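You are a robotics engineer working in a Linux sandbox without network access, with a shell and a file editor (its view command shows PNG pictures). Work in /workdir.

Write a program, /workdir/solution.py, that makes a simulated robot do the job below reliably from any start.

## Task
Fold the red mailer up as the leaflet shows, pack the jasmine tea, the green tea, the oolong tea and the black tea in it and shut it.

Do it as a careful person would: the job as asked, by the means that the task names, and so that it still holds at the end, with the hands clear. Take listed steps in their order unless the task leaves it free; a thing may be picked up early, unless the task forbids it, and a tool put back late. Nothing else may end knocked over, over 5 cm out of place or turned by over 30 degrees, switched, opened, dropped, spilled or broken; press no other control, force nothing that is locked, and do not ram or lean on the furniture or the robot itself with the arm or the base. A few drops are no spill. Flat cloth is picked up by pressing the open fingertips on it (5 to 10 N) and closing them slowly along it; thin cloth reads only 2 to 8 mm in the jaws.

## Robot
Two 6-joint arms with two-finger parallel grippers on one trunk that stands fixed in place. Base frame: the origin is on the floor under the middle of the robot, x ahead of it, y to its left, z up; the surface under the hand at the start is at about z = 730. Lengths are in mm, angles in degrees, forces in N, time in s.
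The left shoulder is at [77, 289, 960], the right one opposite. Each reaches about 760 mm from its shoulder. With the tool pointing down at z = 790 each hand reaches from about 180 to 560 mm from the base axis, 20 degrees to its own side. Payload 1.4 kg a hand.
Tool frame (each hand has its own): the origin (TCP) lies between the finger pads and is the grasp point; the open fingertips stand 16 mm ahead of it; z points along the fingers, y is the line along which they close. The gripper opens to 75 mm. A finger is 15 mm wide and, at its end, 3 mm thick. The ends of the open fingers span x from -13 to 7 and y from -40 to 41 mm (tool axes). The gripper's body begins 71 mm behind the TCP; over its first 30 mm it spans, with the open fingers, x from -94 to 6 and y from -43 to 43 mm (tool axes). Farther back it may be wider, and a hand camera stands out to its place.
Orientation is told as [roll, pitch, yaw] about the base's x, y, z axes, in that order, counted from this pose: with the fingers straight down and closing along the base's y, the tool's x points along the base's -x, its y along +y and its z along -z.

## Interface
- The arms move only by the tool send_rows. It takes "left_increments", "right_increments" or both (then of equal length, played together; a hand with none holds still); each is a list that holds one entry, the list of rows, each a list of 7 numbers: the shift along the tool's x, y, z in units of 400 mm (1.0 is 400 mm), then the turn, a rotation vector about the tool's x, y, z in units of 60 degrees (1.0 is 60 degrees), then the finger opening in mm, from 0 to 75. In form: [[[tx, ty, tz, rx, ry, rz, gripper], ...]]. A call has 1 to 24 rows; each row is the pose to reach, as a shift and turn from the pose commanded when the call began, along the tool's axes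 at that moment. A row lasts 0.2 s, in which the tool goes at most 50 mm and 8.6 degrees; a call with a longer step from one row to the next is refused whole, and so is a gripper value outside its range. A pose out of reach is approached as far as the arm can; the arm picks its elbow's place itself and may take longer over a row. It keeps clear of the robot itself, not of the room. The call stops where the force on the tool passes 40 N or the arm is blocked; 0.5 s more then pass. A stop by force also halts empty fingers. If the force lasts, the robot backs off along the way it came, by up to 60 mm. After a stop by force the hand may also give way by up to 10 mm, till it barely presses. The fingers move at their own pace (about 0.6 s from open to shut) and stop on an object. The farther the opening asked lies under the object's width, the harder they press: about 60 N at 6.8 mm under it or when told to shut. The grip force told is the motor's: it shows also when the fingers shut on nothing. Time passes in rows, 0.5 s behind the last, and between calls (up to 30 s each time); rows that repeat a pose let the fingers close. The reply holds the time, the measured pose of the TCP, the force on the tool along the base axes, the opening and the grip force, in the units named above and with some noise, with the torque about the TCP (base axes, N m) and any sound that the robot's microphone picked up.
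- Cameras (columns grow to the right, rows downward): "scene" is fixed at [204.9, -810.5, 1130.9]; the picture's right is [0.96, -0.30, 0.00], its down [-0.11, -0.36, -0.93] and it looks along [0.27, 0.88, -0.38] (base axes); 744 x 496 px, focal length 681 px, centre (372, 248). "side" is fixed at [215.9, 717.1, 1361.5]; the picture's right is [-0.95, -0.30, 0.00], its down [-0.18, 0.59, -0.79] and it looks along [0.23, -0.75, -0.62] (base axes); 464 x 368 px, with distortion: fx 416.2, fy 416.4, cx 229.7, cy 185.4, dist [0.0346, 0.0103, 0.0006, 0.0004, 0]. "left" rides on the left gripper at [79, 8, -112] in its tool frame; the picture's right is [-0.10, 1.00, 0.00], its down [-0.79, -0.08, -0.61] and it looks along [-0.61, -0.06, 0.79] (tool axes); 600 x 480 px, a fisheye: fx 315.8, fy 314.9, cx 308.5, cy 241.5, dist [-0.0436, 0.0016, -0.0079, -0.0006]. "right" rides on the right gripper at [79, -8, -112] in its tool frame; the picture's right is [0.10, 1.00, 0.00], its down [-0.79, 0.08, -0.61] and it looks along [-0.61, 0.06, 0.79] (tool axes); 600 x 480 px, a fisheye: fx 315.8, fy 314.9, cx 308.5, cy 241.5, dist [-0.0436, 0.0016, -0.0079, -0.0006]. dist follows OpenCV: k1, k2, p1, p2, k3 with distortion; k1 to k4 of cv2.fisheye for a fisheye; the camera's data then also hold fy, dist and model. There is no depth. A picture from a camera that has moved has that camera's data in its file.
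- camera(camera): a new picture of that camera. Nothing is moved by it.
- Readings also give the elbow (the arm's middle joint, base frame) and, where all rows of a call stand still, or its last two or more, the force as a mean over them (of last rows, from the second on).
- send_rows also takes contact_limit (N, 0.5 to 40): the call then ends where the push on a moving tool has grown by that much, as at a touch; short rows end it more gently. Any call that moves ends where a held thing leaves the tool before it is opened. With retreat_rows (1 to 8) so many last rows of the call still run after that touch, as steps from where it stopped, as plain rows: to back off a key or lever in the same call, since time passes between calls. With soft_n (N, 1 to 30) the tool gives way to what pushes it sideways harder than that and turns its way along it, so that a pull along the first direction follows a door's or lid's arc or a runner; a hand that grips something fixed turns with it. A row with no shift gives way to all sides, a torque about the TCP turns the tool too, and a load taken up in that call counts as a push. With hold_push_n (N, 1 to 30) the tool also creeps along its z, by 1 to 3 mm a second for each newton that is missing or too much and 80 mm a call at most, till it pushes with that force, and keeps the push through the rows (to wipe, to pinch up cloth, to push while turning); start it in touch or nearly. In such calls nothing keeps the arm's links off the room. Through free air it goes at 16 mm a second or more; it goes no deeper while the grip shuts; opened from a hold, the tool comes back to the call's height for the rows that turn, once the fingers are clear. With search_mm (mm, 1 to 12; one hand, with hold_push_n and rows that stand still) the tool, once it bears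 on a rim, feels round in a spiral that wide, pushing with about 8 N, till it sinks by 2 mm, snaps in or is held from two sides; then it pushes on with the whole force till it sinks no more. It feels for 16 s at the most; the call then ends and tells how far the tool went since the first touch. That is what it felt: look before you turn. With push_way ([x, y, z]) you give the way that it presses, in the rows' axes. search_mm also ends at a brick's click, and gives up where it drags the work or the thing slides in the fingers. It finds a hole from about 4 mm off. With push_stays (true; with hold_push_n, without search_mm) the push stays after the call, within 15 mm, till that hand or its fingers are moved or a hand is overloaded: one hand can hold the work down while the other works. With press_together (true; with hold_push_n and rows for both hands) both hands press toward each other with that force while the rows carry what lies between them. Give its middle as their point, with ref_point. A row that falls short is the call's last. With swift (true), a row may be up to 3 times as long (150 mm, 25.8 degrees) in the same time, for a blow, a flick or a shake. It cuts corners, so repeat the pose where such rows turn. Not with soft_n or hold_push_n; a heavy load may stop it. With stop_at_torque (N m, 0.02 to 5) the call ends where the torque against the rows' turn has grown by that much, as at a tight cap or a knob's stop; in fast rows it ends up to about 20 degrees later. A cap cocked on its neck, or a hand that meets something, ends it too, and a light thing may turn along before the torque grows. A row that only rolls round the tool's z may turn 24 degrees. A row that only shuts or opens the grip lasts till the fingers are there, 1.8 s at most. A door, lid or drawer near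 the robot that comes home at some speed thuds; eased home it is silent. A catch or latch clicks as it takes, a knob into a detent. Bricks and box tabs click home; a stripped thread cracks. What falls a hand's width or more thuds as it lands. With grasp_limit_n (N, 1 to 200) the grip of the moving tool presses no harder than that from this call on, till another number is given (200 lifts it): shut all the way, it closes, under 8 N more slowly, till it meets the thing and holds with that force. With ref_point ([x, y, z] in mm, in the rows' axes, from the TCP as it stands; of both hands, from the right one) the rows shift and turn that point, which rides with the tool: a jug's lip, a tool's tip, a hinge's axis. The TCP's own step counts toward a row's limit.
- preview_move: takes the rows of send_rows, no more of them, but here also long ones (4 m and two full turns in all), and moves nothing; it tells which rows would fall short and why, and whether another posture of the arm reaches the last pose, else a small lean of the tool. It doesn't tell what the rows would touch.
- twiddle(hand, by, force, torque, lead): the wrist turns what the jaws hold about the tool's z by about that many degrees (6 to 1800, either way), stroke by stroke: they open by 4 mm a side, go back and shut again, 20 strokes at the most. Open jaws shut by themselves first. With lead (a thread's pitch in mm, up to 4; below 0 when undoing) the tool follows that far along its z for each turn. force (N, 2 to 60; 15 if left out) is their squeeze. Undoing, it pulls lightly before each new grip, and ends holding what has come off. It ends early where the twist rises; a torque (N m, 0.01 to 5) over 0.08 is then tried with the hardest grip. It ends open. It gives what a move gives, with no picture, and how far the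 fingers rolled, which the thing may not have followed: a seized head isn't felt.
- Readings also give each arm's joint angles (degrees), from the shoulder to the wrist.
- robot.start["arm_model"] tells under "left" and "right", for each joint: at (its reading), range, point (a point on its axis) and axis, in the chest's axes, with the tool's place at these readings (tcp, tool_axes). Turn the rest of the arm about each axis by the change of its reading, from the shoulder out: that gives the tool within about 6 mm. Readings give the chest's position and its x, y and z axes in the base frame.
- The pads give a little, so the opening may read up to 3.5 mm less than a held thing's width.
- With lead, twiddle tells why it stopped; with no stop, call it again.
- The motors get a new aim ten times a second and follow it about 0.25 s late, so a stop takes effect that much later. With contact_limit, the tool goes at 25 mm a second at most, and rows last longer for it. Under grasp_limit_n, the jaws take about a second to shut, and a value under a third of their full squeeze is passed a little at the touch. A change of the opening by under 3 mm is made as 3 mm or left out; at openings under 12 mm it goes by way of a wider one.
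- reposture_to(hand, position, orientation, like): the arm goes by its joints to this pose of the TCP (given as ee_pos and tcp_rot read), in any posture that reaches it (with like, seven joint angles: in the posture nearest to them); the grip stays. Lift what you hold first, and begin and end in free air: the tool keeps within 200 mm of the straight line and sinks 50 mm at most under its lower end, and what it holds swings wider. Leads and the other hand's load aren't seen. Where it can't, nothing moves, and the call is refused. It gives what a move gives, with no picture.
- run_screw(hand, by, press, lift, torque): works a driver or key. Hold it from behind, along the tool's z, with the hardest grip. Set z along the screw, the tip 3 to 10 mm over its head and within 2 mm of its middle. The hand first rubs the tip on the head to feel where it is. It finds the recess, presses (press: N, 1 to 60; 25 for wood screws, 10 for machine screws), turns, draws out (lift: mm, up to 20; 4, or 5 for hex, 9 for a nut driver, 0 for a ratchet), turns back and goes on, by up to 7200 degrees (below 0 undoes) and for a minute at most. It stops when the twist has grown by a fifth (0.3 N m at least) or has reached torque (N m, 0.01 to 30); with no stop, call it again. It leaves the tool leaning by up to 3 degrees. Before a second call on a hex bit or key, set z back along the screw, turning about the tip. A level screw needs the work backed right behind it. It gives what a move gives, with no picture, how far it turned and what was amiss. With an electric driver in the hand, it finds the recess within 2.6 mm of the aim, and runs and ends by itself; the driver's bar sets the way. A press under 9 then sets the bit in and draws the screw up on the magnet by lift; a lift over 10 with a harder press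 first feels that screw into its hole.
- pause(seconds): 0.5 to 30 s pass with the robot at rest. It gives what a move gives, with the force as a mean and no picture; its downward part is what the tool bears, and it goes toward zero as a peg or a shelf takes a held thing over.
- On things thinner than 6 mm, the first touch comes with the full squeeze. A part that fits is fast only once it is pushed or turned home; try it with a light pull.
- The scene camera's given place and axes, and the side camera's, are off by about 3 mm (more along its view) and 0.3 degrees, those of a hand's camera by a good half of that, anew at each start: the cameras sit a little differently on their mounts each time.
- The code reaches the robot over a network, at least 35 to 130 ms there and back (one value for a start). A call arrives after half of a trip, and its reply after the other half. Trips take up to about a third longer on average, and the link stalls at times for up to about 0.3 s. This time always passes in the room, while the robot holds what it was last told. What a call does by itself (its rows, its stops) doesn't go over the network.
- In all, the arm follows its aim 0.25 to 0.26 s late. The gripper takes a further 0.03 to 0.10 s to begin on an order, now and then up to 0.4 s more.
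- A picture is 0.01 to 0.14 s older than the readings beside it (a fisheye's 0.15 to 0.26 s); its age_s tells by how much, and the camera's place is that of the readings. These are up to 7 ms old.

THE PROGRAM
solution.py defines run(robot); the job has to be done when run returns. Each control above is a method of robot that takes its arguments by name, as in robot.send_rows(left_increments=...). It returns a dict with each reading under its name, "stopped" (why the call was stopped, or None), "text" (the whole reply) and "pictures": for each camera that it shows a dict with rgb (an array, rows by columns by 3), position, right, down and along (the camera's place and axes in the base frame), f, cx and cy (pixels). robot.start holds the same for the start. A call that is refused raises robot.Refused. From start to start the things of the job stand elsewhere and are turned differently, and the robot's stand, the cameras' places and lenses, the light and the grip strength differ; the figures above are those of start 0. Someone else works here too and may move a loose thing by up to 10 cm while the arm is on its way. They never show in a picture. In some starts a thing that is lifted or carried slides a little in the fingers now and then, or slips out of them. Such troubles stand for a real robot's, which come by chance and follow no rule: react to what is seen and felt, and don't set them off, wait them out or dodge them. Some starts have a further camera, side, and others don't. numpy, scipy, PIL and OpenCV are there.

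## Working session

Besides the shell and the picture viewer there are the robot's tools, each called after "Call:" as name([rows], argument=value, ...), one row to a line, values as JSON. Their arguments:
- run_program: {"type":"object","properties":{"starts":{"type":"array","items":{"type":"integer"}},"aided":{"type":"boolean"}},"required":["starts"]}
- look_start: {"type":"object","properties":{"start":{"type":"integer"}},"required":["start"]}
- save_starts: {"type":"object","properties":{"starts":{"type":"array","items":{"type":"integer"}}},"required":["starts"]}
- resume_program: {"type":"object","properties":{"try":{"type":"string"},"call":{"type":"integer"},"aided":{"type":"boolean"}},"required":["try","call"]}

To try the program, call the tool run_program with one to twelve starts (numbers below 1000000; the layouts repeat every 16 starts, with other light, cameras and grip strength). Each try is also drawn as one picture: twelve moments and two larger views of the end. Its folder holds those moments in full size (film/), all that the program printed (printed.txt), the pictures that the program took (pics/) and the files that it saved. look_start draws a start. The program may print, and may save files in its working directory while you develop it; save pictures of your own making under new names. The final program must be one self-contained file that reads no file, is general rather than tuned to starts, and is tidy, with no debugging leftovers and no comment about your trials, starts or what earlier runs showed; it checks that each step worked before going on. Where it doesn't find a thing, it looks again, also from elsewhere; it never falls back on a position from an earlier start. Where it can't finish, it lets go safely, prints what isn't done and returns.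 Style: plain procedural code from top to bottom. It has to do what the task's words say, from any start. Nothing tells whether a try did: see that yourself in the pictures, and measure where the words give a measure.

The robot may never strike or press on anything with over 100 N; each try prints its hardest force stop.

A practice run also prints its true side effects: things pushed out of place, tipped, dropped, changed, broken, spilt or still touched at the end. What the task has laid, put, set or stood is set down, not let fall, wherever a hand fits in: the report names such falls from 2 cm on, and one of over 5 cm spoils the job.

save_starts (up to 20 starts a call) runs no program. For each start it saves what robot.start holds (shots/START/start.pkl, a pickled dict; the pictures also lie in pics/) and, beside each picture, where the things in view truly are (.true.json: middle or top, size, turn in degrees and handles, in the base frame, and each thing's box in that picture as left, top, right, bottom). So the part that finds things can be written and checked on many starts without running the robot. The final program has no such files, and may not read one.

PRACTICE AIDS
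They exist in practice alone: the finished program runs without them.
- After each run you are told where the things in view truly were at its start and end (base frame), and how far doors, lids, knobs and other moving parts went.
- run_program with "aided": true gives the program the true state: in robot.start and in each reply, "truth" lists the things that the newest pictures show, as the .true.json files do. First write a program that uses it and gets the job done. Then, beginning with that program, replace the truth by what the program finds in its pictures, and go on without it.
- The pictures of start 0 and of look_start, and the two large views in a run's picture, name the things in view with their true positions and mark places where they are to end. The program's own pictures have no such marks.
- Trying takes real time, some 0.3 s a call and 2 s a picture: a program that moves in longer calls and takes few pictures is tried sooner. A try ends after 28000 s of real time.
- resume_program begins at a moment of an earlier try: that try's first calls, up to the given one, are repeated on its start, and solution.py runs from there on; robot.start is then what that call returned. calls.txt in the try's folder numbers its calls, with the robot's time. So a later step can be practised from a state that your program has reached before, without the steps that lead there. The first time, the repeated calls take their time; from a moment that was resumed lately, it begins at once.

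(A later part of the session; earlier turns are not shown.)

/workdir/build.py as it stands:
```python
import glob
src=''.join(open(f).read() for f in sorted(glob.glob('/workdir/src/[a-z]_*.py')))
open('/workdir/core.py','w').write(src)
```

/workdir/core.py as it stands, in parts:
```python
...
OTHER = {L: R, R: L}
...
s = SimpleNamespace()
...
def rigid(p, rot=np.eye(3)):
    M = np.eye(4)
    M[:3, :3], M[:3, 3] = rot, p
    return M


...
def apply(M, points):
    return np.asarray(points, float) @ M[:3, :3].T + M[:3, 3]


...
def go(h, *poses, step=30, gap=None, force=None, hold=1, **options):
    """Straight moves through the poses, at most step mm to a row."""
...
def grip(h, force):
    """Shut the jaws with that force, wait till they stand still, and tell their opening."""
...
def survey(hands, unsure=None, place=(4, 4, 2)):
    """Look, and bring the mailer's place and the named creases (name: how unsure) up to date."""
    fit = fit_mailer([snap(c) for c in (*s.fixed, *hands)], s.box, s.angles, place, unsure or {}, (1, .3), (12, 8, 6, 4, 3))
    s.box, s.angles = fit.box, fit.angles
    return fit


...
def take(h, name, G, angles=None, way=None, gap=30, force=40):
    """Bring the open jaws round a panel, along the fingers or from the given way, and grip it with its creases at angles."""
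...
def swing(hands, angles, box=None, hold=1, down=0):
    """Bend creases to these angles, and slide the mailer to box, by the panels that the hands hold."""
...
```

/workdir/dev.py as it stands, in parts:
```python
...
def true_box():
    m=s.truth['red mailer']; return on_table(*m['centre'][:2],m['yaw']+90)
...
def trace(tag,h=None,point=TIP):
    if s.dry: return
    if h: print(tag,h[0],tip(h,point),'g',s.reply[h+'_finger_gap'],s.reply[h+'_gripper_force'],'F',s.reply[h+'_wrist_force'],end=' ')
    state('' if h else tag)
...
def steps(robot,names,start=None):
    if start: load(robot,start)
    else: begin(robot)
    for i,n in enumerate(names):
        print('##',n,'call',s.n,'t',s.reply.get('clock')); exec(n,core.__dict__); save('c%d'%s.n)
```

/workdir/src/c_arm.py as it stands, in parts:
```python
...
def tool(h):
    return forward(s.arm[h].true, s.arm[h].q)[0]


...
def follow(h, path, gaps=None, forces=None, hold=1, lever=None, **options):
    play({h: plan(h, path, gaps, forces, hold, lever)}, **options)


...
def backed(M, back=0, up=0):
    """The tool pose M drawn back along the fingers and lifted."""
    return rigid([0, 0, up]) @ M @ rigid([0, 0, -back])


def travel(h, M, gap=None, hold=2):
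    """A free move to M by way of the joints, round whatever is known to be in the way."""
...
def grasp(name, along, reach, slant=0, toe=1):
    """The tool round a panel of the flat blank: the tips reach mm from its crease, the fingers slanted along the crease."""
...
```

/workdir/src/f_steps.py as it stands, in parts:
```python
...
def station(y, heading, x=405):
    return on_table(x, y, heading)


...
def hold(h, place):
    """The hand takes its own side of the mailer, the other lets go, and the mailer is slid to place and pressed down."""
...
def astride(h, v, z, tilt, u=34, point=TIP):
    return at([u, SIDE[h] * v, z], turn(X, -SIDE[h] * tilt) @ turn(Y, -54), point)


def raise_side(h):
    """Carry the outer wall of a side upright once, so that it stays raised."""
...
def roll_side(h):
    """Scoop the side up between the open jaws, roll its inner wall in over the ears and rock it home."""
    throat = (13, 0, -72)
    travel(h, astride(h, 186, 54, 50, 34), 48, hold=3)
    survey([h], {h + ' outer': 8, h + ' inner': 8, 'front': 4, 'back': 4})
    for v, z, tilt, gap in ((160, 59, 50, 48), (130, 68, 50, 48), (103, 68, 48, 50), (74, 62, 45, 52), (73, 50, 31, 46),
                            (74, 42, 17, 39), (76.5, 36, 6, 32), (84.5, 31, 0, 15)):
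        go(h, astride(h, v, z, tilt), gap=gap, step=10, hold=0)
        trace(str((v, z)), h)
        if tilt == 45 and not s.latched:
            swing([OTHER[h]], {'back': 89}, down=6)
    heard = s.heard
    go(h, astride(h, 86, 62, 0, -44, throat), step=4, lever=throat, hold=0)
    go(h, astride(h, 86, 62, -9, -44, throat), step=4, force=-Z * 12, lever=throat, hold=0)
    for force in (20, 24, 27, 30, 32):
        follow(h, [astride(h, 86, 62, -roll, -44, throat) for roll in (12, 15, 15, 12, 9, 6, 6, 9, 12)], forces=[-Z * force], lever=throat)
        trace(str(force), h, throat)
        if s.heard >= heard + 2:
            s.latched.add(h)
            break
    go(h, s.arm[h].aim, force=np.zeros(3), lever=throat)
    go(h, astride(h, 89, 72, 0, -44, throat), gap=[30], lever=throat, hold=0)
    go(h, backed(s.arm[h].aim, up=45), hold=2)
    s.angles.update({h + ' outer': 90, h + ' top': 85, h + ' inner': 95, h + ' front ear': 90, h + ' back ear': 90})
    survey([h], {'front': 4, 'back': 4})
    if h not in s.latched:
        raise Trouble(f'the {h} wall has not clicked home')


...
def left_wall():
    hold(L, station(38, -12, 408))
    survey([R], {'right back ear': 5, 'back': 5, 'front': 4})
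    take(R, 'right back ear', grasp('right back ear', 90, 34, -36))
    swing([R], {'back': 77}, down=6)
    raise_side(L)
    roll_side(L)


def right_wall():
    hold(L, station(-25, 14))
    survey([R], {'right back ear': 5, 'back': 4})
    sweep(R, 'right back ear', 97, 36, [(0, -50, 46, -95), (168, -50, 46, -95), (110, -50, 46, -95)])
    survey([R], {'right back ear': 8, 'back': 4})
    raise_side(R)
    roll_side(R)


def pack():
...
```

```bash
cd /workdir; cut -c1-190 runs/087_start6/printed.txt | head -52
```

```text
## s.arm[L].lever=TIP; s.arm[R].lever=(2,0,42) call 176 t 261.6
CHECKPOINT c176 call 176
## raise_front() call 176 t 261.6
swung r [  -3.6 -171.4   22.2] g 1.7 34.8 F [4.4, -2.0, -0.1]  T 397 32 9  rfe=1 ri=59 back=67 lid=1 lw=13
  sv 183 off [4. 0.] 0.3 moved 2 1 q 0.95 n 531 back 66/67?
top l [-47.   47.    0.8] g 64.1 7.6 F [-3.1, 1.7, 22.3]  T 397 32 9  rfe=1 ri=59 front=31 li=57
top l [-47.2  44.5   0.4] g 60.5 4.9 F [-4.4, 1.3, 22.7]  T 397 32 9  rfe=1 ri=59 front=51 back=66
top l [-49.4  46.7   0.7] g 53.2 5.0 F [-4.3, 0.2, 21.8]  T 396 32 9  rfe=1 ri=59 front=66 li=57
  sv 212 off [8. 2.] 0.7 moved 3 0 q 0.86 n 472 front 28/31
over l [-22.4  43.   24.9] g 35.3 0.5 F [-7.7, 2.5, 9.0]  T 404 33 7  rfe=-3 ri=60 lfe=-3 front=140 back=64 lbe=-1
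  sv 220 off [12. -0.] 1.1 moved 12 2 q 0.83 n 550 front 67/72
forced l [-12.2  26.8  13.8] g 0.0 26.8 F [-6.6, -1.1, 23.3]  T 403 33 7  rfe=-75 ri=59 lfe=-75 front=165 back=63 lbe=-1
  sv 230 off [ 5. -0.] 0.6 moved 7 0 q 0.95 n 680 front 91/91 lfe -37/-37 rfe -35/-37 back 62/63
CHECKPOINT c230 call 230
## fold_ears() call 230 t 337.4
swung r [  -2.9 -168.3   21.5] g 1.7 34.7 F [-5.6, 1.5, 3.7]  T 400 -7 18 1 rfe=-37 ri=58 front=91 back=63 lw=13
  sv 236 off [ 4. -1.] -0.1 moved 3 2 q 0.95 n 752 back 62/63
over l [-49.3  55.9  30.1] g 0.0 25.9 F [-4.8, 3.5, 0.5]  T 400 -8 18  rfe=-37 ri=59 lfe=168 front=81 li=57
  sv 245 off [5. 0.] -0.2 moved 2 0 q 0.95 n 513 lfe 89/88 front 80/81?
over l [62.4 53.  32.4] g 0.0 26.4 F [-3.5, 4.1, 2.6]  T 398 -8 18  rfe=-37 ri=58 lfe=87 back=51 lbe=161 lw=13
  sv 255 off [ 5. -1.] 0.2 moved 2 0 q 0.90 n 539 lbe 84/84 back 50/51?
swung r [  -3.9 -172.3   22.3] g 1.7 34.8 F [4.8, -1.2, 0.8]  T 401 -1 8  rfe=-34 ri=59 front=81 back=51 li=57
  sv 262 off [4. 0.] 0.3 moved 3 2 q 0.93 n 474 li 58/57
took l [ -8.9 171.3  26.8] g 1.7 34.2 F [-0.9, 0.5, 0.9]  T 401 -1 8  rfe=-34 ri=59 lfe=87 li=58 lbe=84
swung l [ -8.8 169.4  25.8] g 1.7 33.8 F [-4.9, -2.2, 3.5]  T 401 26 -15  ri=59 lfe=87 front=81 back=51 li=57 lbe=84 lw=13
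  sv 276 off [5. 4.] 0.0 moved 2 0 q 0.86 n 460 back 50/51
over r [ 53.3 -89.9  39.4] g 0.0 30.5 F [-5.3, -6.3, 3.8]  T 400 26 -15 4 ri=59 lfe=87 rbe=94 lo=4 li=57 lbe=83
  sv 284 off [3. 3.] -0.2 moved 3 0 q 0.90 n 374 rbe 47/47 back 66/51?
over r [-57.1 -55.9  29.5] g 0.0 30.3 F [-2.9, -3.8, 2.3]  T 400 26 -15  rfe=167 lfe=87 rbe=47 front=70 li=57 lbe=83
  sv 294 off [4. 1.] -0.2 moved 2 0 q 0.83 n 397 rfe 91/89 front 71/70?
over r [-56.2 -42.6  42.3] g 0.0 31.1 F [-3.9, -3.4, -1.4]  T 400 26 -15  rfe=89 lfe=87 rbe=47 front=92 li=57 lbe=83
CHECKPOINT c299 call 299
## left_wall() call 299 t 451.6
swung l [-10.4 169.5  26. ] g 1.7 34.6 F [5.0, -0.2, 0.0]  T 399 34 -13  rfe=89 lfe=87 front=91 back=67 li=57 lbe=83 lw=13
  sv 305 off [5. 4.] 0.1 moved 4 1 q 0.88 n 487 rbe 47/47? back 66/67 front 81/91
took r [  46.2 -113.3   40.9] g 1.7 34.6 F [-1.1, -2.0, -0.6]  T 399 34 -13  rfe=89 ri=59 lfe=87 rbe=47 li=58
swung r [  37.9 -114.6   36.9] g 1.7 34.8 F [3.8, 1.7, 0.9]  T 399 35 -13 1 rfe=89 ri=59 lfe=87 rbe=47 lo=-2 li=59
swung l [-12.3 156.2  58.6] g 1.7 34.0 F [6.1, 0.6, -3.9]  T 398 34 -12 2 ro=2 rfe=89 ri=59 lfe=87 rbe=48 lo=19 li=55
swung l [-14.7 134.8  79.6] g 1.7 34.0 F [0.0, 2.3, -4.0]  T 397 34 -12 2 ro=2 rfe=89 ri=59 lfe=87 rbe=49 lo=40 li=48
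swung l [-11.8  90.2  94.8] g 1.7 34.4 F [-4.1, 6.6, 1.0]  T 398 34 -12 1 rfe=89 ri=59 lfe=89 rbe=48 lo=78 lt=-1 li=31
swung l [-10.2 131.6  78. ] g 1.7 33.5 F [2.7, -2.2, 0.0]  T 399 34 -13 1 rfe=89 ri=59 lfe=88 rbe=47 lo=44 li=52
  sv 322 off [ 5. -0.] -0.3 moved 5 0 q 0.81 n 241 lo 37/37 li 52/53 front 81/91? back 77/67?
(160, 59) l [ 33.5 160.5  57.3] g 47.9 0.0 F [4.7, 1.0, -4.5]  T 400 34 -13  rfe=89 ri=59 rbe=47 lo=39 li=59 lbe=84
(130, 68) l [ 36.7 131.5  67.9] g 47.9 0.0 F [4.5, 1.6, -3.3]  T 400 34 -13  rfe=89 ri=59 rbe=47 lo=47 lt=2 li=78 lbe=84 lw=13
(103, 68) l [ 36.6 105.2  68.2] g 50.7 0.6 F [4.2, 0.0, -4.3]  T 400 34 -13  rfe=89 ri=59 rbe=47 lo=60 lt=4 li=85 lbe=84 lw=13
(74, 62) l [39.8 79.6 64.8] g 50.7 0.1 F [2.6, 0.6, -1.8]  T 401 34 -14  ri=59 lfe=90 rbe=46 lo=89 lt=2 li=71 lbe=89 lw=13
swung r [  27.4 -114.4   31.7] g 1.7 34.9 F [-1.9, -2.7, 12.2]  T 399 32 -15 1 rfe=89 ri=59 rbe=45 lo=84 lt=2 li=77 lbe=89 lw=6
(73, 50) l [40.  75.5 55.2] g 44.8 0.1 F [0.0, 1.5, -3.9]  T 399 32 -15 1 ri=59 lfe=89 rbe=45 lo=87 lt=5 li=96 lbe=89 lw=6
(74, 42) l [40.4 73.9 48.8] g 38.9 0.0 F [-0.5, 1.8, -2.5]  T 399 32 -15 1 rfe=89 ri=59 lfe=90 rbe=45 lo=90 lt=6 li=111 lbe=90
(76.5, 36) l [40.3 75.7 42.5] g 32.2 0.1 F [-3.1, 3.1, 3.8]  T 399 32 -15 1 rfe=89 ri=59 lfe=90 rbe=45 lo=90 lt=8 li=125 lbe=90
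(84.5, 31) l [40.8 83.5 39.4] g 15.4 10.4 F [-4.2, 3.3, 4.9]  T 399 32 -15  rfe=89 ri=59 lfe=90 rbe=45 lo=90 lt=20 li=138 lbe=90
  ! 332 stopped in row 3 (left hand): the held thing left the tool; the commanded pose is now the measured one
```

View /workdir/runs/087_start6/film.png

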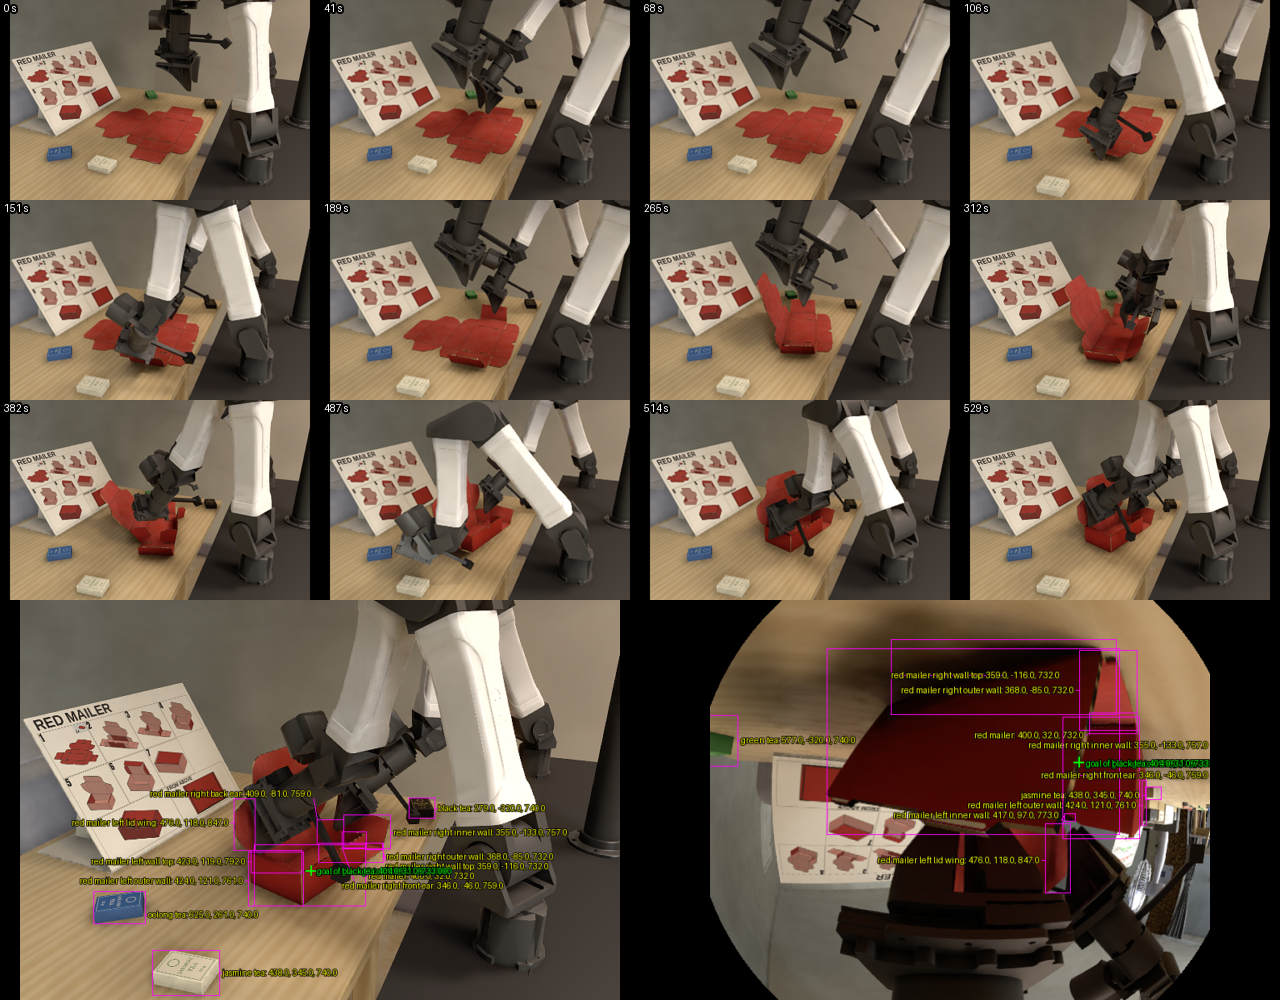

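```bash
cd /workdir; for r in 074 079 080 081 082 083; do echo == $r; grep -E "^\(|^[0-9]|click|^open" runs/${r}_start6/printed.txt | sed -e 's/array//; s/ rw[=~][0-9]*//; s/ [lr][fb]e[=~][-0-9]*//g' | cut -c1-170 | tail -14; done
```

```text
== 074
(0, 0) r [ 38.9 -85.4  26.3] g 13.4 4.1 F [-3.2, -1.1, 7.3]  T 412 -42 12  ro=90 rt=41 ri=129 front~90 back~78 li=49
(4, 6) r [ 35.4 -86.8  21.2] g 16.5 1.9 F [-1.7, -3.3, 9.6]  T 412 -42 11  ro=90 rt=44 ri=128 front~90 back~78 li=49
(8, 10) r [ 35.1 -88.6  20.3] g 16.5 1.9 F [-3.1, -2.3, 12.7]  T 412 -42 11  ro=90 rt=50 ri=126 front~90 back~78 li=49
(10, 14) r [ 34.1 -90.8  17.8] g 13.7 8.2 F [-2.0, -2.1, 15.0]  T 412 -42 11  ro=90 rt=74 ri=107 front~90 back~78 li=49
(10, 18) r [ 33.  -91.3  16.7] g 13.7 8.1 F [0.4, -0.6, 16.5]  T 412 -42 11  ro=90 rt=74 ri=106 front~90 back~78 li=49
(10, 22) r [ 31.2 -91.6  15.1] g 13.7 8.0 F [-0.4, -0.3, 18.9]  T 412 -42 11  ro=90 rt=79 ri=102 front~90 back~78 li=49
  ! 274 heard: click, click
(12, 22) r [ 32.1 -90.5  15.3] g 14.0 10.2 F [-3.4, -3.1, 21.0]  T 412 -42 11  ro=90 rt=84 ri=97 front~90 back~78 li=49
(12, 26) r [ 30.9 -91.1  14. ] g 14.0 10.4 F [-2.5, -2.2, 23.9]  T 412 -42 11  ro=90 rt=84 ri=97 front~90 back~78 li=49
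open r [ 33.4 -94.3  19.4] g 24.1 0.0 F [2.9, 3.4, -4.3]  T 412 -43 12  ro=90 rt=83 ri=97 front~90 back~78 li=49
== 079
(18, ([-43.2, -82.6,  59.3])) r [ 34.8 -91.2  17.9] g 14.0 5.7 F [-2.2, -1.5, 16.5]  T 411 -43 11  ro=90 rt=62 ri=118 front~90 back~78 li=49
(22, ([-43.6, -82.4,  58.1])) r [ 34.3 -91.1  16.6] g 14.3 6.1 F [-2.0, -2.0, 19.7]  T 412 -43 11  ro=90 rt=72 ri=108 front~90 back~78 li=49
  ! 273 heard: click, click
(25, ([-45.9, -83.5,  55.7])) r [ 31.3 -92.6  13.1] g 16.5 1.4 F [0.4, 0.1, 20.2]  T 412 -43 11  ro=90 rt=88 ri=93 front~90 back~78 li=49
open r [ 31.5 -88.2  25.1] g 34.2 0.1 F [2.9, 3.9, -5.6]  T 413 -42 11 1 ro=90 rt=85 ri=95 front~90 back~78 li=49
== 080
(34, 50, 50, 46) l [ 33.3 122.6  43.5] g 45.1 1.2 F [0.3, 3.3, 4.1]  T 408 20 -14  ro=90 rt=84 ri=96 front~88 lo=30 back~91 li=59
(55, 45, 48, 48) l [ 33.5 108.9  53.6] g 48.4 3.0 F [2.4, 3.1, -4.0]  T 408 20 -14  ro=90 rt=84 ri=96 front~88 lo=44 lt=-3 back~91 li=55
(75, 44, 46, 50) l [ 35.  100.9  56.5] g 49.3 6.4 F [3.6, 5.7, -2.1]  T 408 18 -14  ro=90 rt=84 ri=96 front~88 lo=50 lt=-6 back~91 li=57
(91, 42, 45, 52) l [35.9 91.  54.8] g 50.4 45.2 F [2.5, 6.8, -3.6]  T 407 12 -14  ro=90 rt=84 ri=96 front=87 lo=51 lt=-12 back~91 li=68
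(91, 37, 31, 46) l [36.5 85.4 52.2] g 50.4 33.3 F [-2.7, 4.9, 0.3]  T 407 12 -14  ro=90 rt=84 ri=96 front=87 lo=57 lt=-3 back~91 li=66
(91, 35, 17, 39) l [36.6 84.2 46.1] g 49.8 31.5 F [-2.9, 5.4, 0.1]  T 408 12 -15  ro=90 rt=84 ri=96 front~87 lo=60 lt=2 back~91 li=72
(91, 33, 6, 32) l [35.9 88.1 39.4] g 49.3 33.3 F [-3.4, 5.0, 6.9]  T 408 12 -15  ro=90 rt=84 ri=96 front~87 lo=59 lt=2 back~91 li=83
(91, 30, 0, 16) l [36.1 93.9 34.5] g 49.0 30.8 F [-2.5, 5.2, 4.4]  T 408 12 -15  ro=90 rt=84 ri=96 front~87 lo=56 lt=2 back~91 li=92
(20, ([-44.6,  90.5,  63.8])) l [ 33.4 101.7  22.9] g 49.3 32.9 F [-5.0, 6.0, 27.3]  T 408 11 -15  ro=90 rt=84 ri=96 front=87 lo=51 lt=2 back~91 li=109
(24, ([-45.9,  91.4,  59.8])) l [ 31.8 102.8  18.7] g 49.6 34.0 F [-6.4, 6.3, 24.2]  T 408 11 -15  ro=90 rt=84 ri=96 front~87 lo=51 lt=2 back~91 li=111
(27, ([-46.9,  91.6,  58.4])) l [ 30.8 103.1  17.2] g 49.8 34.5 F [-5.0, 6.3, 27.0]  T 408 11 -15  ro=90 rt=84 ri=96 front~87 lo=50 lt=2 back~91 li=112
(30, ([-47.5,  91.5,  57.6])) l [ 30.1 102.8  16.3] g 49.8 35.2 F [-4.5, 7.3, 29.2]  T 408 11 -15  ro=90 rt=84 ri=96 front~87 lo=49 lt=2 back~91 li=112
(32, ([-48.9,  92. ,  56.2])) l [ 28.5 103.5  14.5] g 49.8 35.4 F [-4.3, 7.2, 30.6]  T 408 11 -15  ro=90 rt=84 ri=96 front~87 lo=48 lt=3 back~91 li=112
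open l [36.4 97.3 32. ] g 49.0 30.2 F [5.1, -2.2, -0.8]  T 408 11 -14  ro=90 rt=84 ri=96 front~87 lo=50 lt=2 back~91 li=97
== 081
(34, 50, 50, 46) l [ 37.2 123.4  48.8] g 47.9 0.1 F [2.2, 2.3, 3.8]  T 408 20 -14  ro=90 rt=84 ri=96 front~88 lo=78 lt=1 back~91 li=63
(55, 45, 48, 48) l [ 34.2 110.5  49.8] g 47.6 0.0 F [3.3, 2.8, -4.9]  T 408 20 -14 1 ro=90 rt=84 ri=96 front~88 lo=90 lt=1 back~91 li=63
(75, 44, 46, 50) l [ 38.1 108.5  52.3] g 50.4 0.2 F [4.5, 5.2, -5.6]  T 410 18 -15 1 ro=90 rt=84 ri=96 front~88 lo=90 lt=2 back~91 li=63
(91, 42, 45, 52) l [ 41.6 103.6  52.4] g 50.4 0.1 F [2.4, 7.0, -5.7]  T 411 14 -17 1 ro=90 rt=84 ri=96 front~88 lo=90 lt=3 back~91 li=63
(91, 37, 31, 46) l [ 44.8 101.3  53. ] g 45.1 0.0 F [-0.5, 7.2, -1.7]  T 411 9 -17  ro=90 rt=84 ri=96 front~88 lo=90 lt=2 back~91 li=63
(91, 35, 17, 39) l [49.8 97.3 58.5] g 38.1 0.1 F [-2.0, 8.2, 0.7]  T 411 7 -18  ro=90 rt=84 ri=96 front~88 lo=90 lt=7 back~91 li=63
(91, 33, 6, 32) l [51.9 96.2 58.7] g 31.4 0.0 F [-6.1, 9.1, 10.5]  T 412 6 -18  ro=90 rt=84 ri=96 front~88 lo=90 lt=5 back~91 li=63
(91, 30, 0, 16) l [52.4 92.8 54.8] g 15.7 0.0 F [-4.3, 6.8, 8.5]  T 412 6 -18  ro=90 rt=84 ri=96 front~88 lo=90 lt=3 back~91 li=62
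(20, ([-26.6,  89.4,  78. ])) l [ 54.8 102.6  45.6] g 15.1 0.1 F [-5.2, 8.9, 24.8]  T 412 6 -18  ro=90 rt=84 ri=96 front~88 lo=90 lt=8 back~91 li=70
(24, ([-27. ,  89.2,  77. ])) l [ 54.5 102.8  44.8] g 15.1 0.1 F [-5.5, 7.7, 27.7]  T 412 6 -18  ro=90 rt=84 ri=96 front~88 lo=90 lt=8 back~91 li=69
(27, ([-29. ,  89.7,  75.2])) l [ 52.3 103.2  42.5] g 15.1 0.1 F [-5.4, 7.6, 29.6]  T 412 6 -18  ro=90 rt=84 ri=96 front~88 lo=90 lt=7 back~91 li=67
(30, ([-29.1,  89.6,  74.5])) l [ 52.1 103.4  41.5] g 14.8 0.0 F [-5.9, 8.4, 31.5]  T 412 6 -18  ro=90 rt=84 ri=96 front~88 lo=90 lt=8 back~91 li=67
== 082
(160, 59) l [ 32.1 160.2  56.6] g 47.9 0.0 F [4.0, 1.6, -5.3]  T 408 20 -14  lo=40 li=54
(130, 68) l [ 34.7 131.4  67.3] g 47.9 0.1 F [3.7, 0.8, -3.4]  T 408 20 -14  lo=50 lt=2 li=72
(103, 68) l [ 34.5 104.6  67.2] g 50.7 0.4 F [4.2, 1.1, -5.1]  T 408 20 -14  lo=58 lt=4 li=87
(74, 62) l [35.8 78.2 61.8] g 50.7 0.5 F [1.1, 1.1, 1.2]  T 408 20 -14  lo=86 lt=3 li=78
(73, 50) l [36.4 73.3 54.6] g 46.2 0.2 F [-1.4, 1.2, -2.9]  T 408 20 -14  lo=90 lt=5 li=92
(74, 42) l [37.4 73.8 46.3] g 38.9 0.1 F [0.1, 2.1, -3.2]  T 408 20 -14  lo=90 lt=8 li=112
(76.5, 36) l [37.3 75.7 41.4] g 31.9 0.6 F [-3.2, 2.0, 3.7]  T 408 20 -14  lo=90 lt=9 li=124
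(84.5, 31) l [38.  83.1 39.3] g 15.1 9.0 F [-5.6, 3.3, 6.0]  T 408 20 -14  lo=90 lt=22 li=137
(20, ([-38.3,  81. ,  59.5])) l [40.5 88.7 19.5] g 14.0 2.2 F [1.7, 0.8, 15.6]  T 410 19 -16  lo=90 lt=62 li=118
(24, ([-40.3,  81.5,  57.9])) l [38.1 89.4 17.2] g 14.3 4.1 F [-1.7, 0.0, 19.8]  T 410 19 -16  lo=90 lt=70 li=110
  ! 316 heard: click, click
(27, ([-41.3,  81.8,  56.3])) l [37.2 89.7 15.7] g 14.3 3.2 F [0.5, 0.8, 22.6]  T 410 19 -16  lo=90 lt=84 li=96
open l [33.1 90.4 28.3] g 30.2 0.1 F [3.3, -3.0, -5.1]  T 410 19 -15  lo=90 lt=83 li=96
== 083
```

```bash
cd /workdir; python - <<'E'
p='src/f_steps.py'; t=open(p).read()
t=t.replace('''    throat = (13, 0, -72)
    travel(h, astride(h, 186''','''    travel(h, astride(h, 186''')
t=t.replace('''            swing([OTHER[h]], {'back': 89}, down=6)
    heard = s.heard
''','''            swing([OTHER[h]], {'back': 89}, down=6)


def latch(h):
    throat = (13, 0, -72)
    heard = s.heard
''')
t=t.replace("    roll_side(L)\n","    roll_side(L)\n    latch(L)\n").replace("    roll_side(R)\n","    roll_side(R)\n    latch(R)\n")
open(p,'w').write(t)
E
python build.py
cat > exp.py <<'E'
from dev import *
TH=(13,0,-72)
def latch_a(h,rolls,gap=15,forces=(14,18,22,26,30,33),u=-40):
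    heard=s.heard
    go(h,astride(h,86,62,0,u,TH),step=4,gap=[gap],lever=TH,hold=0); trace('0',h,TH)
    go(h,astride(h,86,62,-rolls[-1],u,TH),step=4,force=-Z*8,lever=TH,hold=1); trace('8',h,TH)
    for f in forces:
        follow(h,[astride(h,86,62,-r,u,TH) for r in rolls],forces=-Z*f,lever=TH,hold=2)
        trace(str(f),h,TH)
        if s.heard>=heard+2: return True
core.latch_a=latch_a
E
cat > solution.py <<'E'
import sys; sys.path.insert(0,'/workdir')
from exp import *
@guarded
def run(robot):
    steps(robot,['''s.mute=['ear','right','wing']
hold(L, station(38, -12, 408))
survey([R], {'right back ear': 5, 'back': 5, 'front': 4})
take(R, 'right back ear', grasp('right back ear', 90, 34, -36))
swing([R], {'back': 77}, down=6)
raise_side(L)
roll_side(L)''','latch_a(L,(12,12,12))'],'/workdir/runs/087_start6/c299.pkl')
E
```

```text
(no output)
```

Call:
resume_program(try="087_start6", call=299, aided=true)

```text
start 6: the program ran to its end; ended at 516 s after 44 calls; force stops 0; side effects: present right back ear is still touched; present left side is still touched; present left inner is still touched; present left roll is still touched; picture: runs/088_start6/film.png
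truly, at the start (base frame, mm): red mailer middle [377.0, -31.0, 731.0], turned -88.0 degrees; jasmine tea middle [469.0, 258.0, 740.0], turned -90.0 degrees; red mailer inside top [381.0, -31.0, 732.0], turned -88.0 degrees; green tea middle [577.0, -320.0, 740.0], turned -141.0 degrees; oolong tea middle [625.0, 261.0, 740.0], turned 128.0 degrees; black tea middle [279.0, -320.0, 740.0], turned -158.0 degrees; red mailer right outer wall middle [381.0, -153.0, 731.0], turned to -0.0 degrees (shut 90.0, open 0.0); red mailer right wall top middle [382.0, -185.0, 731.0], turned to 0.0 degrees (shut 90.0, open 0.0); red mailer right front ear middle [296.0, -148.0, 731.0], turned to -0.0 degrees (shut 90.0, open 0.0); red mailer right inner wall middle [383.0, -216.0, 731.0], turned to 0.0 degrees (shut 90.0, open 0.0); red mailer left front ear middle [289.0, 80.0, 731.0], turned to -0.0 degrees (shut 90.0, open 0.0); red mailer right back ear middle [464.0, -142.0, 731.0], turned to 0.0 degrees (shut 90.0, open 0.0); red mailer front wall middle [291.0, -34.0, 731.0], turned to 0.0 degrees (shut 90.0, open 0.0); red mailer left outer wall middle [373.0, 90.0, 731.0], turned to -0.0 degrees (shut 90.0, open 0.0); red mailer left wall top middle [371.0, 122.0, 731.0], turned to 0.0 degrees (shut 90.0, open 0.0); red mailer back wall middle [462.0, -28.0, 731.0], turned to -0.0 degrees (shut 90.0, open 0.0)
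truly, at the end (base frame, mm): red mailer middle [402.0, 33.0, 731.0], turned -106.0 degrees; jasmine tea middle [438.0, 345.0, 740.0], turned -83.0 degrees; red mailer inside top [406.0, 31.0, 732.0], turned -106.0 degrees; green tea middle [577.0, -320.0, 740.0], turned -141.0 degrees; oolong tea middle [625.0, 261.0, 740.0], turned 128.0 degrees; black tea middle [279.0, -320.0, 740.0], turned -158.0 degrees; red mailer left outer wall middle [428.0, 121.0, 761.0], turned to 90.4 degrees (shut 90.0, open 0.0); red mailer left inner wall middle [426.0, 116.0, 764.0], turned to 120.5 degrees (shut 90.0, open 0.0); red mailer right back ear middle [409.0, -81.0, 759.0], turned to 43.9 degrees (shut 90.0, open 0.0); red mailer left wall top middle [427.0, 118.0, 791.0], turned to 59.0 degrees (shut 90.0, open 0.0); red mailer right outer wall middle [368.0, -84.0, 732.0], turned to 0.8 degrees (shut 90.0, open 0.0); red mailer left front ear middle [397.0, 127.0, 759.0], turned to 89.9 degrees (shut 90.0, open 0.0); red mailer right inner wall middle [354.0, -132.0, 757.0], turned to 59.1 degrees (shut 90.0, open 0.0); red mailer right wall top middle [359.0, -115.0, 732.0], turned to -0.3 degrees (shut 90.0, open 0.0); red mailer right front ear middle [347.0, -45.0, 759.0], turned to 89.0 degrees (shut 90.0, open 0.0); red mailer right lid wing middle [425.0, -82.0, 846.0], turned to 0.1 degrees (shut 90.0, open 0.0)
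truly, parts that move: red mailer right outer wall turns from 90 (shut) to 0 (open) degrees: -0 at the start, -0.5 to 1.4 on the way, 0.8 at the end; red mailer right wall top turns from 90 (shut) to 0 (open) degrees: 0 at the start, -0.7 to 0 on the way, -0.3 at the end; red mailer right front ear turns from 90 (shut) to 0 (open) degrees: -0 at the start, -74.9 to 167.2 on the way, 89 at the end; red mailer right inner wall turns from 90 (shut) to 0 (open) degrees: 0 at the start, 0 to 59.8 on the way, 59.1 at the end; red mailer left front ear turns from 90 (shut) to 0 (open) degrees: -0 at the start, -74.9 to 168.3 on the way, 89.9 at the end; red mailer right back ear turns from 90 (shut) to 0 (open) degrees: 0 at the start, 0 to 94.4 on the way, 43.9 at the end; red mailer front wall turns from 90 (shut) to 0 (open) degrees: 0 at the start, 0 to 165 on the way, 91.4 at the end; red mailer left outer wall turns from 90 (shut) to 0 (open) degrees: -0 at the start, -1.9 to 90.5 on the way, 90.4 at the end
 66/67 front 81/91
took r [  45.8 -113.3   40.7] g 1.7 35.9 F [0.5, 0.5, -0.3]  T 399 35 -13  lo=-2 li=59
swung r [  37.4 -114.8   36.6] g 1.7 35.1 F [5.1, 1.5, 1.0]  T 399 35 -13  lo=-2 li=58
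swung l [-13.1 156.5  57.7] g 1.7 34.2 F [4.7, 0.3, -4.7]  T 398 34 -12 2 lo=18 li=55
swung l [-15.1 134.6  79.5] g 1.7 34.1 F [0.1, 2.9, -4.1]  T 396 33 -11 2 lo=40 li=48
swung l [-11.4  89.6  94.6] g 1.7 34.2 F [-5.1, 5.2, 0.8]  T 398 34 -12 1 lo=79 lt=-1 li=30
swung l [ -9.9 131.6  77.8] g 1.7 33.8 F [3.8, -3.1, 0.6]  T 399 34 -13 1 lo=45 li=52
  sv 322 off [ 4. -0.] -0.3 moved 4 0 q 0.79 n 236 lo 37/37 li 52/53 front 81/91? back 77/67?
(160, 59) l [ 34.  160.7  57. ] g 47.9 0.1 F [2.5, 1.2, -5.9]  T 400 34 -13  lo=38 li=60
(130, 68) l [ 35.7 131.2  68.2] g 47.9 0.0 F [3.9, 0.8, -4.5]  T 400 34 -13  lo=48 lt=2 li=77
(103, 68) l [ 36.8 106.   68.3] g 50.7 0.2 F [3.5, 1.6, -5.7]  T 400 34 -14  lo=60 lt=4 li=84
(74, 62) l [40.  79.3 63.4] g 50.7 0.1 F [2.9, 0.9, -1.6]  T 401 34 -14  lo=88 lt=2 li=73
swung r [  27.4 -114.6   31.2] g 1.7 35.7 F [-2.1, -1.8, 11.5]  T 399 32 -15  lo=84 lt=2 li=78
(73, 50) l [39.5 75.4 54.3] g 44.8 0.7 F [-0.2, 1.4, -3.9]  T 399 32 -15 1 lo=88 lt=5 li=96
(74, 42) l [39.6 74.7 47.5] g 38.1 0.6 F [-0.4, 2.6, -2.8]  T 399 32 -15 1 lo=89 lt=6 li=113
(76.5, 36) l [39.7 75.9 42.4] g 30.5 0.3 F [-2.8, 3.5, 4.0]  T 400 32 -15  lo=90 lt=8 li=126
  ! 331 stopped in row 2 (left hand): the held thing left the tool; the commanded pose is now the measured one
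(84.5, 31) l [38.5 84.4 36.2] g 14.8 1.1 F [-2.5, 3.0, 3.7]  T 400 32 -15  lo=90 lt=34 li=131
CHECKPOINT c333 call 333
## latch_a(L,(12,12,12)) call 333 t 501.1
0 l [-34.2  84.3  70.2] g 15.1 2.8 F [-6.2, 1.9, 7.7]  T 402 33 -16  lo=90 lt=35 li=131
8 l [-34.2  81.2  66.1] g 15.7 7.1 F [-2.8, 3.3, 10.9]  T 402 33 -16  lo=90 lt=47 li=128
14 l [-36.1  82.1  61.7] g 15.4 5.0 F [2.3, -1.0, 7.9]  T 402 33 -16  lo=90 lt=54 li=124
  ! 337 stopped in row 5 (left hand): the held thing left the tool; the commanded pose is now the measured one
18 l [-38.4  83.3  59.9] g 15.1 2.6 F [3.2, -1.8, 9.9]  T 402 33 -16  lo=90 lt=57 li=122
22 l [-40.4  83.9  58.5] g 15.1 2.1 F [1.9, -1.1, 14.1]  T 402 33 -16  lo=90 lt=57 li=122
26 l [-40.9  84.1  58. ] g 14.8 2.0 F [3.9, -2.6, 17.0]  T 402 33 -16  lo=90 lt=58 li=121
30 l [-41.8  84.3  56.6] g 14.8 2.7 F [2.2, -1.0, 22.0]  T 402 33 -16  lo=90 lt=59 li=121
33 l [-43.2  84.9  54. ] g 14.8 1.9 F [3.3, -1.2, 23.0]  T 402 33 -16  lo=90 lt=59 li=120
CHECKPOINT c343 call 343
```

```bash
cd /workdir; cat >> exp.py <<'E'
def latch_b(h,rolls,gap=24,v=90,forces=(14,18,22,26,30,34,38),u=-40):
    heard=s.heard
    go(h,astride(h,v,64,-rolls[-1]+3,u,TH),step=4,gap=gap,lever=TH,hold=1); trace('0',h,TH)
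    go(h,astride(h,v,62,-rolls[-1],u,TH),step=4,force=-Z*8,lever=TH,hold=1); trace('8',h,TH)
    for f in forces:
        follow(h,[astride(h,v-1,62,-r,u,TH) for r in rolls],forces=-Z*f,lever=TH,hold=2)
        trace(str(f),h,TH)
        if s.heard>=heard+2: return True
core.latch_b=latch_b
E
cat > solution.py <<'E'
import sys; sys.path.insert(0,'/workdir')
from exp import *
@guarded
def run(robot):
    steps(robot,['latch_b(L,(12,12,12))'],'/workdir/runs/088_start6/c333.pkl')
E
```

```text
(no output)
```

Call:
resume_program(try="088_start6", call=333, aided=true)

```text
start 6: the program ran to its end; ended at 517 s after 9 calls; force stops 0; side effects: present right back ear is still touched; present left side is still touched; present left inner is still touched; present left roll is still touched; picture: runs/089_start6/film.png
truly, at the start (base frame, mm): red mailer middle [377.0, -31.0, 731.0], turned -88.0 degrees; jasmine tea middle [469.0, 258.0, 740.0], turned -90.0 degrees; red mailer inside top [381.0, -31.0, 732.0], turned -88.0 degrees; green tea middle [577.0, -320.0, 740.0], turned -141.0 degrees; oolong tea middle [625.0, 261.0, 740.0], turned 128.0 degrees; black tea middle [279.0, -320.0, 740.0], turned -158.0 degrees; red mailer right outer wall middle [381.0, -153.0, 731.0], turned to -0.0 degrees (shut 90.0, open 0.0); red mailer right wall top middle [382.0, -185.0, 731.0], turned to 0.0 degrees (shut 90.0, open 0.0); red mailer right front ear middle [296.0, -148.0, 731.0], turned to -0.0 degrees (shut 90.0, open 0.0); red mailer right inner wall middle [383.0, -216.0, 731.0], turned to 0.0 degrees (shut 90.0, open 0.0); red mailer left front ear middle [289.0, 80.0, 731.0], turned to -0.0 degrees (shut 90.0, open 0.0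); red mailer right back ear middle [464.0, -142.0, 731.0], turned to 0.0 degrees (shut 90.0, open 0.0); red mailer front wall middle [291.0, -34.0, 731.0], turned to 0.0 degrees (shut 90.0, open 0.0); red mailer left outer wall middle [373.0, 90.0, 731.0], turned to -0.0 degrees (shut 90.0, open 0.0); red mailer left wall top middle [371.0, 122.0, 731.0], turned to 0.0 degrees (shut 90.0, open 0.0); red mailer back wall middle [462.0, -28.0, 731.0], turned to -0.0 degrees (shut 90.0, open 0.0)
truly, at the end (base frame, mm): red mailer middle [400.0, 33.0, 731.0], turned -105.0 degrees; jasmine tea middle [438.0, 345.0, 740.0], turned -83.0 degrees; green tea middle [577.0, -320.0, 740.0], turned -141.0 degrees; oolong tea middle [625.0, 261.0, 740.0], turned 128.0 degrees; black tea middle [279.0, -320.0, 740.0], turned -158.0 degrees; red mailer left back ear middle [454.0, 111.0, 759.0], turned to 89.5 degrees (shut 90.0, open 0.0); red mailer left inner wall middle [422.0, 111.0, 762.0], turned to 88.2 degrees (shut 90.0, open 0.0); red mailer left outer wall middle [424.0, 122.0, 761.0], turned to 89.7 degrees (shut 90.0, open 0.0); red mailer right back ear middle [409.0, -80.0, 759.0], turned to 44.4 degrees (shut 90.0, open 0.0); red mailer left wall top middle [424.0, 120.0, 790.0], turned to 80.7 degrees (shut 90.0, open 0.0); red mailer right outer wall middle [368.0, -84.0, 732.0], turned to 0.9 degrees (shut 90.0, open 0.0); red mailer left front ear middle [393.0, 128.0, 759.0], turned to 89.5 degrees (shut 90.0, open 0.0); red mailer right inner wall middle [355.0, -131.0, 757.0], turned to 59.1 degrees (shut 90.0, open 0.0); red mailer right wall top middle [359.0, -115.0, 732.0], turned to -0.3 degrees (shut 90.0, open 0.0); red mailer right front ear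 middle [346.0, -45.0, 759.0], turned to 89.0 degrees (shut 90.0, open 0.0); red mailer right lid wing middle [425.0, -81.0, 846.0], turned to 0.1 degrees (shut 90.0, open 0.0)
truly, parts that move: red mailer right outer wall turns from 90 (shut) to 0 (open) degrees: -0 at the start, -0 to 1.4 on the way, 0.9 at the end; red mailer right wall top turns from 90 (shut) to 0 (open) degrees: 0 at the start, -0.3 to 0 on the way, -0.3 at the end; red mailer right front ear turns from 90 (shut) to 0 (open) degrees: -0 at the start, -0 to 89.1 on the way, 89 at the end; red mailer right inner wall turns from 90 (shut) to 0 (open) degrees: 0 at the start, 0 to 59.1 on the way, 59.1 at the end; red mailer left front ear turns from 90 (shut) to 0 (open) degrees: -0 at the start, -0 to 90.1 on the way, 89.5 at the end; red mailer right back ear turns from 90 (shut) to 0 (open) degrees: 0 at the start, 0 to 48.5 on the way, 44.4 at the end; red mailer front wall turns from 90 (shut) to 0 (open) degrees: 0 at the start, 0 to 91.5 on the way, 91.4 at the end; red mailer left outer wall turns from 90 (shut) to 0 (open) degrees: -0 at the start, -1.9 to 90.5 on the way, 89.7 at the end
## latch_b(L,(12,12,12)) call 333 t 501.1
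0 l [-37.7  84.2  66.3] g 24.9 0.8 F [-3.1, 0.9, 4.2]  T 400 32 -15  lo=90 lt=32 li=133
8 l [-39.7  83.1  61.8] g 25.2 2.8 F [-3.4, 0.9, 11.2]  T 400 32 -15  lo=90 lt=37 li=131
14 l [-40.1  83.2  61.4] g 25.2 1.3 F [-0.9, -0.4, 12.0]  T 400 32 -15  lo=90 lt=38 li=130
18 l [-41.   83.6  60.9] g 25.2 1.8 F [0.1, -0.3, 15.7]  T 400 32 -15  lo=90 lt=39 li=129
22 l [-42.6  84.2  59.8] g 25.2 1.5 F [-0.8, -1.9, 18.9]  T 400 32 -15  lo=90 lt=40 li=128
26 l [-43.9  84.   56.6] g 24.4 0.3 F [-0.4, -3.0, 20.0]  T 400 32 -15  lo=89 lt=76 li=95
30 l [-45.4  83.3  54.7] g 24.4 0.5 F [0.2, -2.5, 22.8]  T 400 33 -15  lo=89 lt=81 li=89
34 l [-47.   83.9  52.2] g 24.4 0.6 F [0.5, -2.3, 25.9]  T 400 33 -15  lo=89 lt=81 li=89
38 l [-47.7  82.9  51.8] g 23.5 10.5 F [0.6, -0.6, 30.8]  T 400 33 -15  lo=90 lt=81 li=88
CHECKPOINT c342 call 342
```

```bash
cd /workdir; cat >> exp.py <<'E'
def tr(tag,h):
    M=inv(true_box()@rigid([4,0,0]))@tool(h)
    print(tag,'throat',apply(M,TH),'tip',apply(M,TIP),end=' '); trace('',h,TH)
def latch_c(h,gap=24,v=87,forces=(12,18,24,28),u=-38,side=4):
    heard=s.heard
    go(h,astride(h,v,64,0,u,TH),step=4,gap=gap,lever=TH,hold=1); tr('0',h)
    for f in forces:
        go(h,astride(h,v-1,60,0,u,TH),force=-Z*f-s.box[:3,1]*SIDE[h]*side,lever=TH,hold=2)
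        tr(str(f),h)
    for f in (8,16,30):
        grip(h,f); tr('grip %d'%f,h)
        if s.heard>=heard+2: break
    go(h,astride(h,v,64,0,u,TH),force=np.zeros(3),step=2,hold=2); tr('unpush',h)
    go(h,s.arm[h].aim,gap=[30],hold=1); tr('open',h)
    go(h,backed(s.arm[h].aim,up=45),hold=2); tr('up',h)
core.latch_c=latch_c
E
cat > solution.py <<'E'
import sys; sys.path.insert(0,'/workdir')
from exp import *
@guarded
def run(robot):
    steps(robot,['latch_c(L)'],'/workdir/runs/088_start6/c333.pkl')
E
```

```text
(no output)
```

Call:
resume_program(try="088_start6", call=333, aided=true)

```text
start 6: the program ran to its end; ended at 518 s after 14 calls; force stops 0; side effects: present right back ear is still touched; picture: runs/090_start6/film.png
truly, at the start (base frame, mm): red mailer middle [377.0, -31.0, 731.0], turned -88.0 degrees; jasmine tea middle [469.0, 258.0, 740.0], turned -90.0 degrees; red mailer inside top [381.0, -31.0, 732.0], turned -88.0 degrees; green tea middle [577.0, -320.0, 740.0], turned -141.0 degrees; oolong tea middle [625.0, 261.0, 740.0], turned 128.0 degrees; black tea middle [279.0, -320.0, 740.0], turned -158.0 degrees; red mailer right outer wall middle [381.0, -153.0, 731.0], turned to -0.0 degrees (shut 90.0, open 0.0); red mailer right wall top middle [382.0, -185.0, 731.0], turned to 0.0 degrees (shut 90.0, open 0.0); red mailer right front ear middle [296.0, -148.0, 731.0], turned to -0.0 degrees (shut 90.0, open 0.0); red mailer right inner wall middle [383.0, -216.0, 731.0], turned to 0.0 degrees (shut 90.0, open 0.0); red mailer left front ear middle [289.0, 80.0, 731.0], turned to -0.0 degrees (shut 90.0, open 0.0); red mailer right back ear middle [464.0, -142.0, 731.0], turned to 0.0 degrees (shut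 90.0, open 0.0); red mailer front wall middle [291.0, -34.0, 731.0], turned to 0.0 degrees (shut 90.0, open 0.0); red mailer left outer wall middle [373.0, 90.0, 731.0], turned to -0.0 degrees (shut 90.0, open 0.0); red mailer left wall top middle [371.0, 122.0, 731.0], turned to 0.0 degrees (shut 90.0, open 0.0); red mailer back wall middle [462.0, -28.0, 731.0], turned to -0.0 degrees (shut 90.0, open 0.0)
truly, at the end (base frame, mm): red mailer middle [399.0, 32.0, 732.0], turned -104.0 degrees; jasmine tea middle [438.0, 345.0, 740.0], turned -83.0 degrees; green tea middle [577.0, -320.0, 740.0], turned -141.0 degrees; oolong tea middle [625.0, 261.0, 740.0], turned 128.0 degrees; black tea middle [279.0, -320.0, 740.0], turned -158.0 degrees; red mailer right back ear middle [410.0, -81.0, 759.0], turned to 45.6 degrees (shut 90.0, open 0.0); red mailer left wall top middle [422.0, 120.0, 792.0], turned to 59.2 degrees (shut 90.0, open 0.0); red mailer left lid wing middle [474.0, 119.0, 847.0], turned to 11.0 degrees (shut 90.0, open 0.0); red mailer right outer wall middle [369.0, -86.0, 732.0], turned to 0.9 degrees (shut 90.0, open 0.0); red mailer left inner wall middle [416.0, 97.0, 775.0], turned to 73.2 degrees (shut 90.0, open 0.0); red mailer left outer wall middle [422.0, 122.0, 761.0], turned to 88.4 degrees (shut 90.0, open 0.0); red mailer right inner wall middle [357.0, -134.0, 757.0], turned to 59.1 degrees (shut 90.0, open 0.0); red mailer right wall top middle [361.0, -117.0, 732.0], turned to -0.3 degrees (shut 90.0, open 0.0); red mailer right front ear middle [347.0, -47.0, 759.0], turned to 89.0 degrees (shut 90.0, open 0.0); red mailer left front ear middle [391.0, 126.0, 760.0], turned to 89.4 degrees (shut 90.0, open 0.0); red mailer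 right lid wing middle [426.0, -83.0, 846.0], turned to 0.1 degrees (shut 90.0, open 0.0)
truly, parts that move: red mailer right outer wall turns from 90 (shut) to 0 (open) degrees: -0 at the start, -0 to 0.9 on the way, 0.9 at the end; red mailer right wall top turns from 90 (shut) to 0 (open) degrees: 0 at the start, -0.3 to 0 on the way, -0.3 at the end; red mailer right front ear turns from 90 (shut) to 0 (open) degrees: -0 at the start, -0 to 89.1 on the way, 89 at the end; red mailer right inner wall turns from 90 (shut) to 0 (open) degrees: 0 at the start, 0 to 59.1 on the way, 59.1 at the end; red mailer left front ear turns from 90 (shut) to 0 (open) degrees: -0 at the start, -0 to 89.8 on the way, 89.4 at the end; red mailer right back ear turns from 90 (shut) to 0 (open) degrees: 0 at the start, 0 to 45.7 on the way, 45.6 at the end; red mailer front wall turns from 90 (shut) to 0 (open) degrees: 0 at the start, 0 to 0 on the way, 0 at the end; red mailer left outer wall turns from 90 (shut) to 0 (open) degrees: -0 at the start, -0 to 90.3 on the way, 88.4 at the end
## latch_c(L) call 333 t 501.1
0 throat [-40.4  83.9  65.3] tip [37.6 83.6 23. ]  l [-37.4  83.1  65.3] g 24.1 0.5 F [-4.4, -0.3, 4.0]  T 400 32 -15  lo=90 lt=30 li=128
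12 throat [-41.1  82.5  62.9] tip [36.8 82.4 20.4]  l [-38.1  81.7  62.9] g 24.1 0.2 F [-8.1, 4.1, 21.0]  T 400 32 -15  lo=89 lt=42 li=117
18 throat [-41.9  82.7  62.4] tip [35.8 82.7 19.7]  l [-39.   82.   62.4] g 24.1 0.5 F [-6.4, 2.8, 23.4]  T 400 32 -15  lo=89 lt=45 li=114
24 throat [-44.1  82.4  59.7] tip [33.2 82.6 16.2]  l [-41.2  81.7  59.7] g 24.1 0.5 F [-4.7, 1.6, 26.3]  T 400 32 -15  lo=89 lt=51 li=109
28 throat [-47.3  83.   56.2] tip [29.4 83.4 11.8]  l [-44.4  82.5  56.2] g 24.1 0.8 F [-3.5, 1.3, 27.2]  T 400 32 -15  lo=89 lt=52 li=107
grip 8 throat [-46.6  85.   55.3] tip [30.3 87.3 11.2]  l [-43.6  84.4  55.3] g 14.0 10.5 F [-4.0, 1.8, 25.2]  T 400 32 -15  lo=90 lt=76 li=96
grip 16 throat [-46.6  85.   55.3] tip [30.3 87.3 11.2]  l [-43.6  84.4  55.3] g 14.0 11.1 F [-2.7, 3.4, 25.4]  T 400 32 -15  lo=90 lt=76 li=96
grip 30 throat [-46.9  85.   55.5] tip [30.  87.3 11.4]  l [-43.9  84.4  55.5] g 13.2 26.4 F [-1.4, 3.4, 25.9]  T 400 32 -15  lo=90 lt=74 li=98
unpush throat [-39.   89.   63.8] tip [38.6 90.  20.9]  l [-38.4  87.4  63.8] g 7.3 27.8 F [2.6, -2.2, -5.0]  T 399 32 -14  lo=90 lt=71 li=109
open throat [-38.9  87.9  63.5] tip [38.6 87.9 20.5]  l [-38.4  86.3  63.5] g 30.2 0.3 F [-1.4, 0.4, -2.1]  T 399 32 -14  lo=89 lt=61 li=101
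up throat [-38.5  87.6 111.8] tip [39.1 87.7 68.9]  l [-37.9  86.  111.8] g 30.2 0.1 F [-0.9, 1.5, -2.1]  T 399 32 -14  lo=88 lt=59 li=73
CHECKPOINT c347 call 347
```

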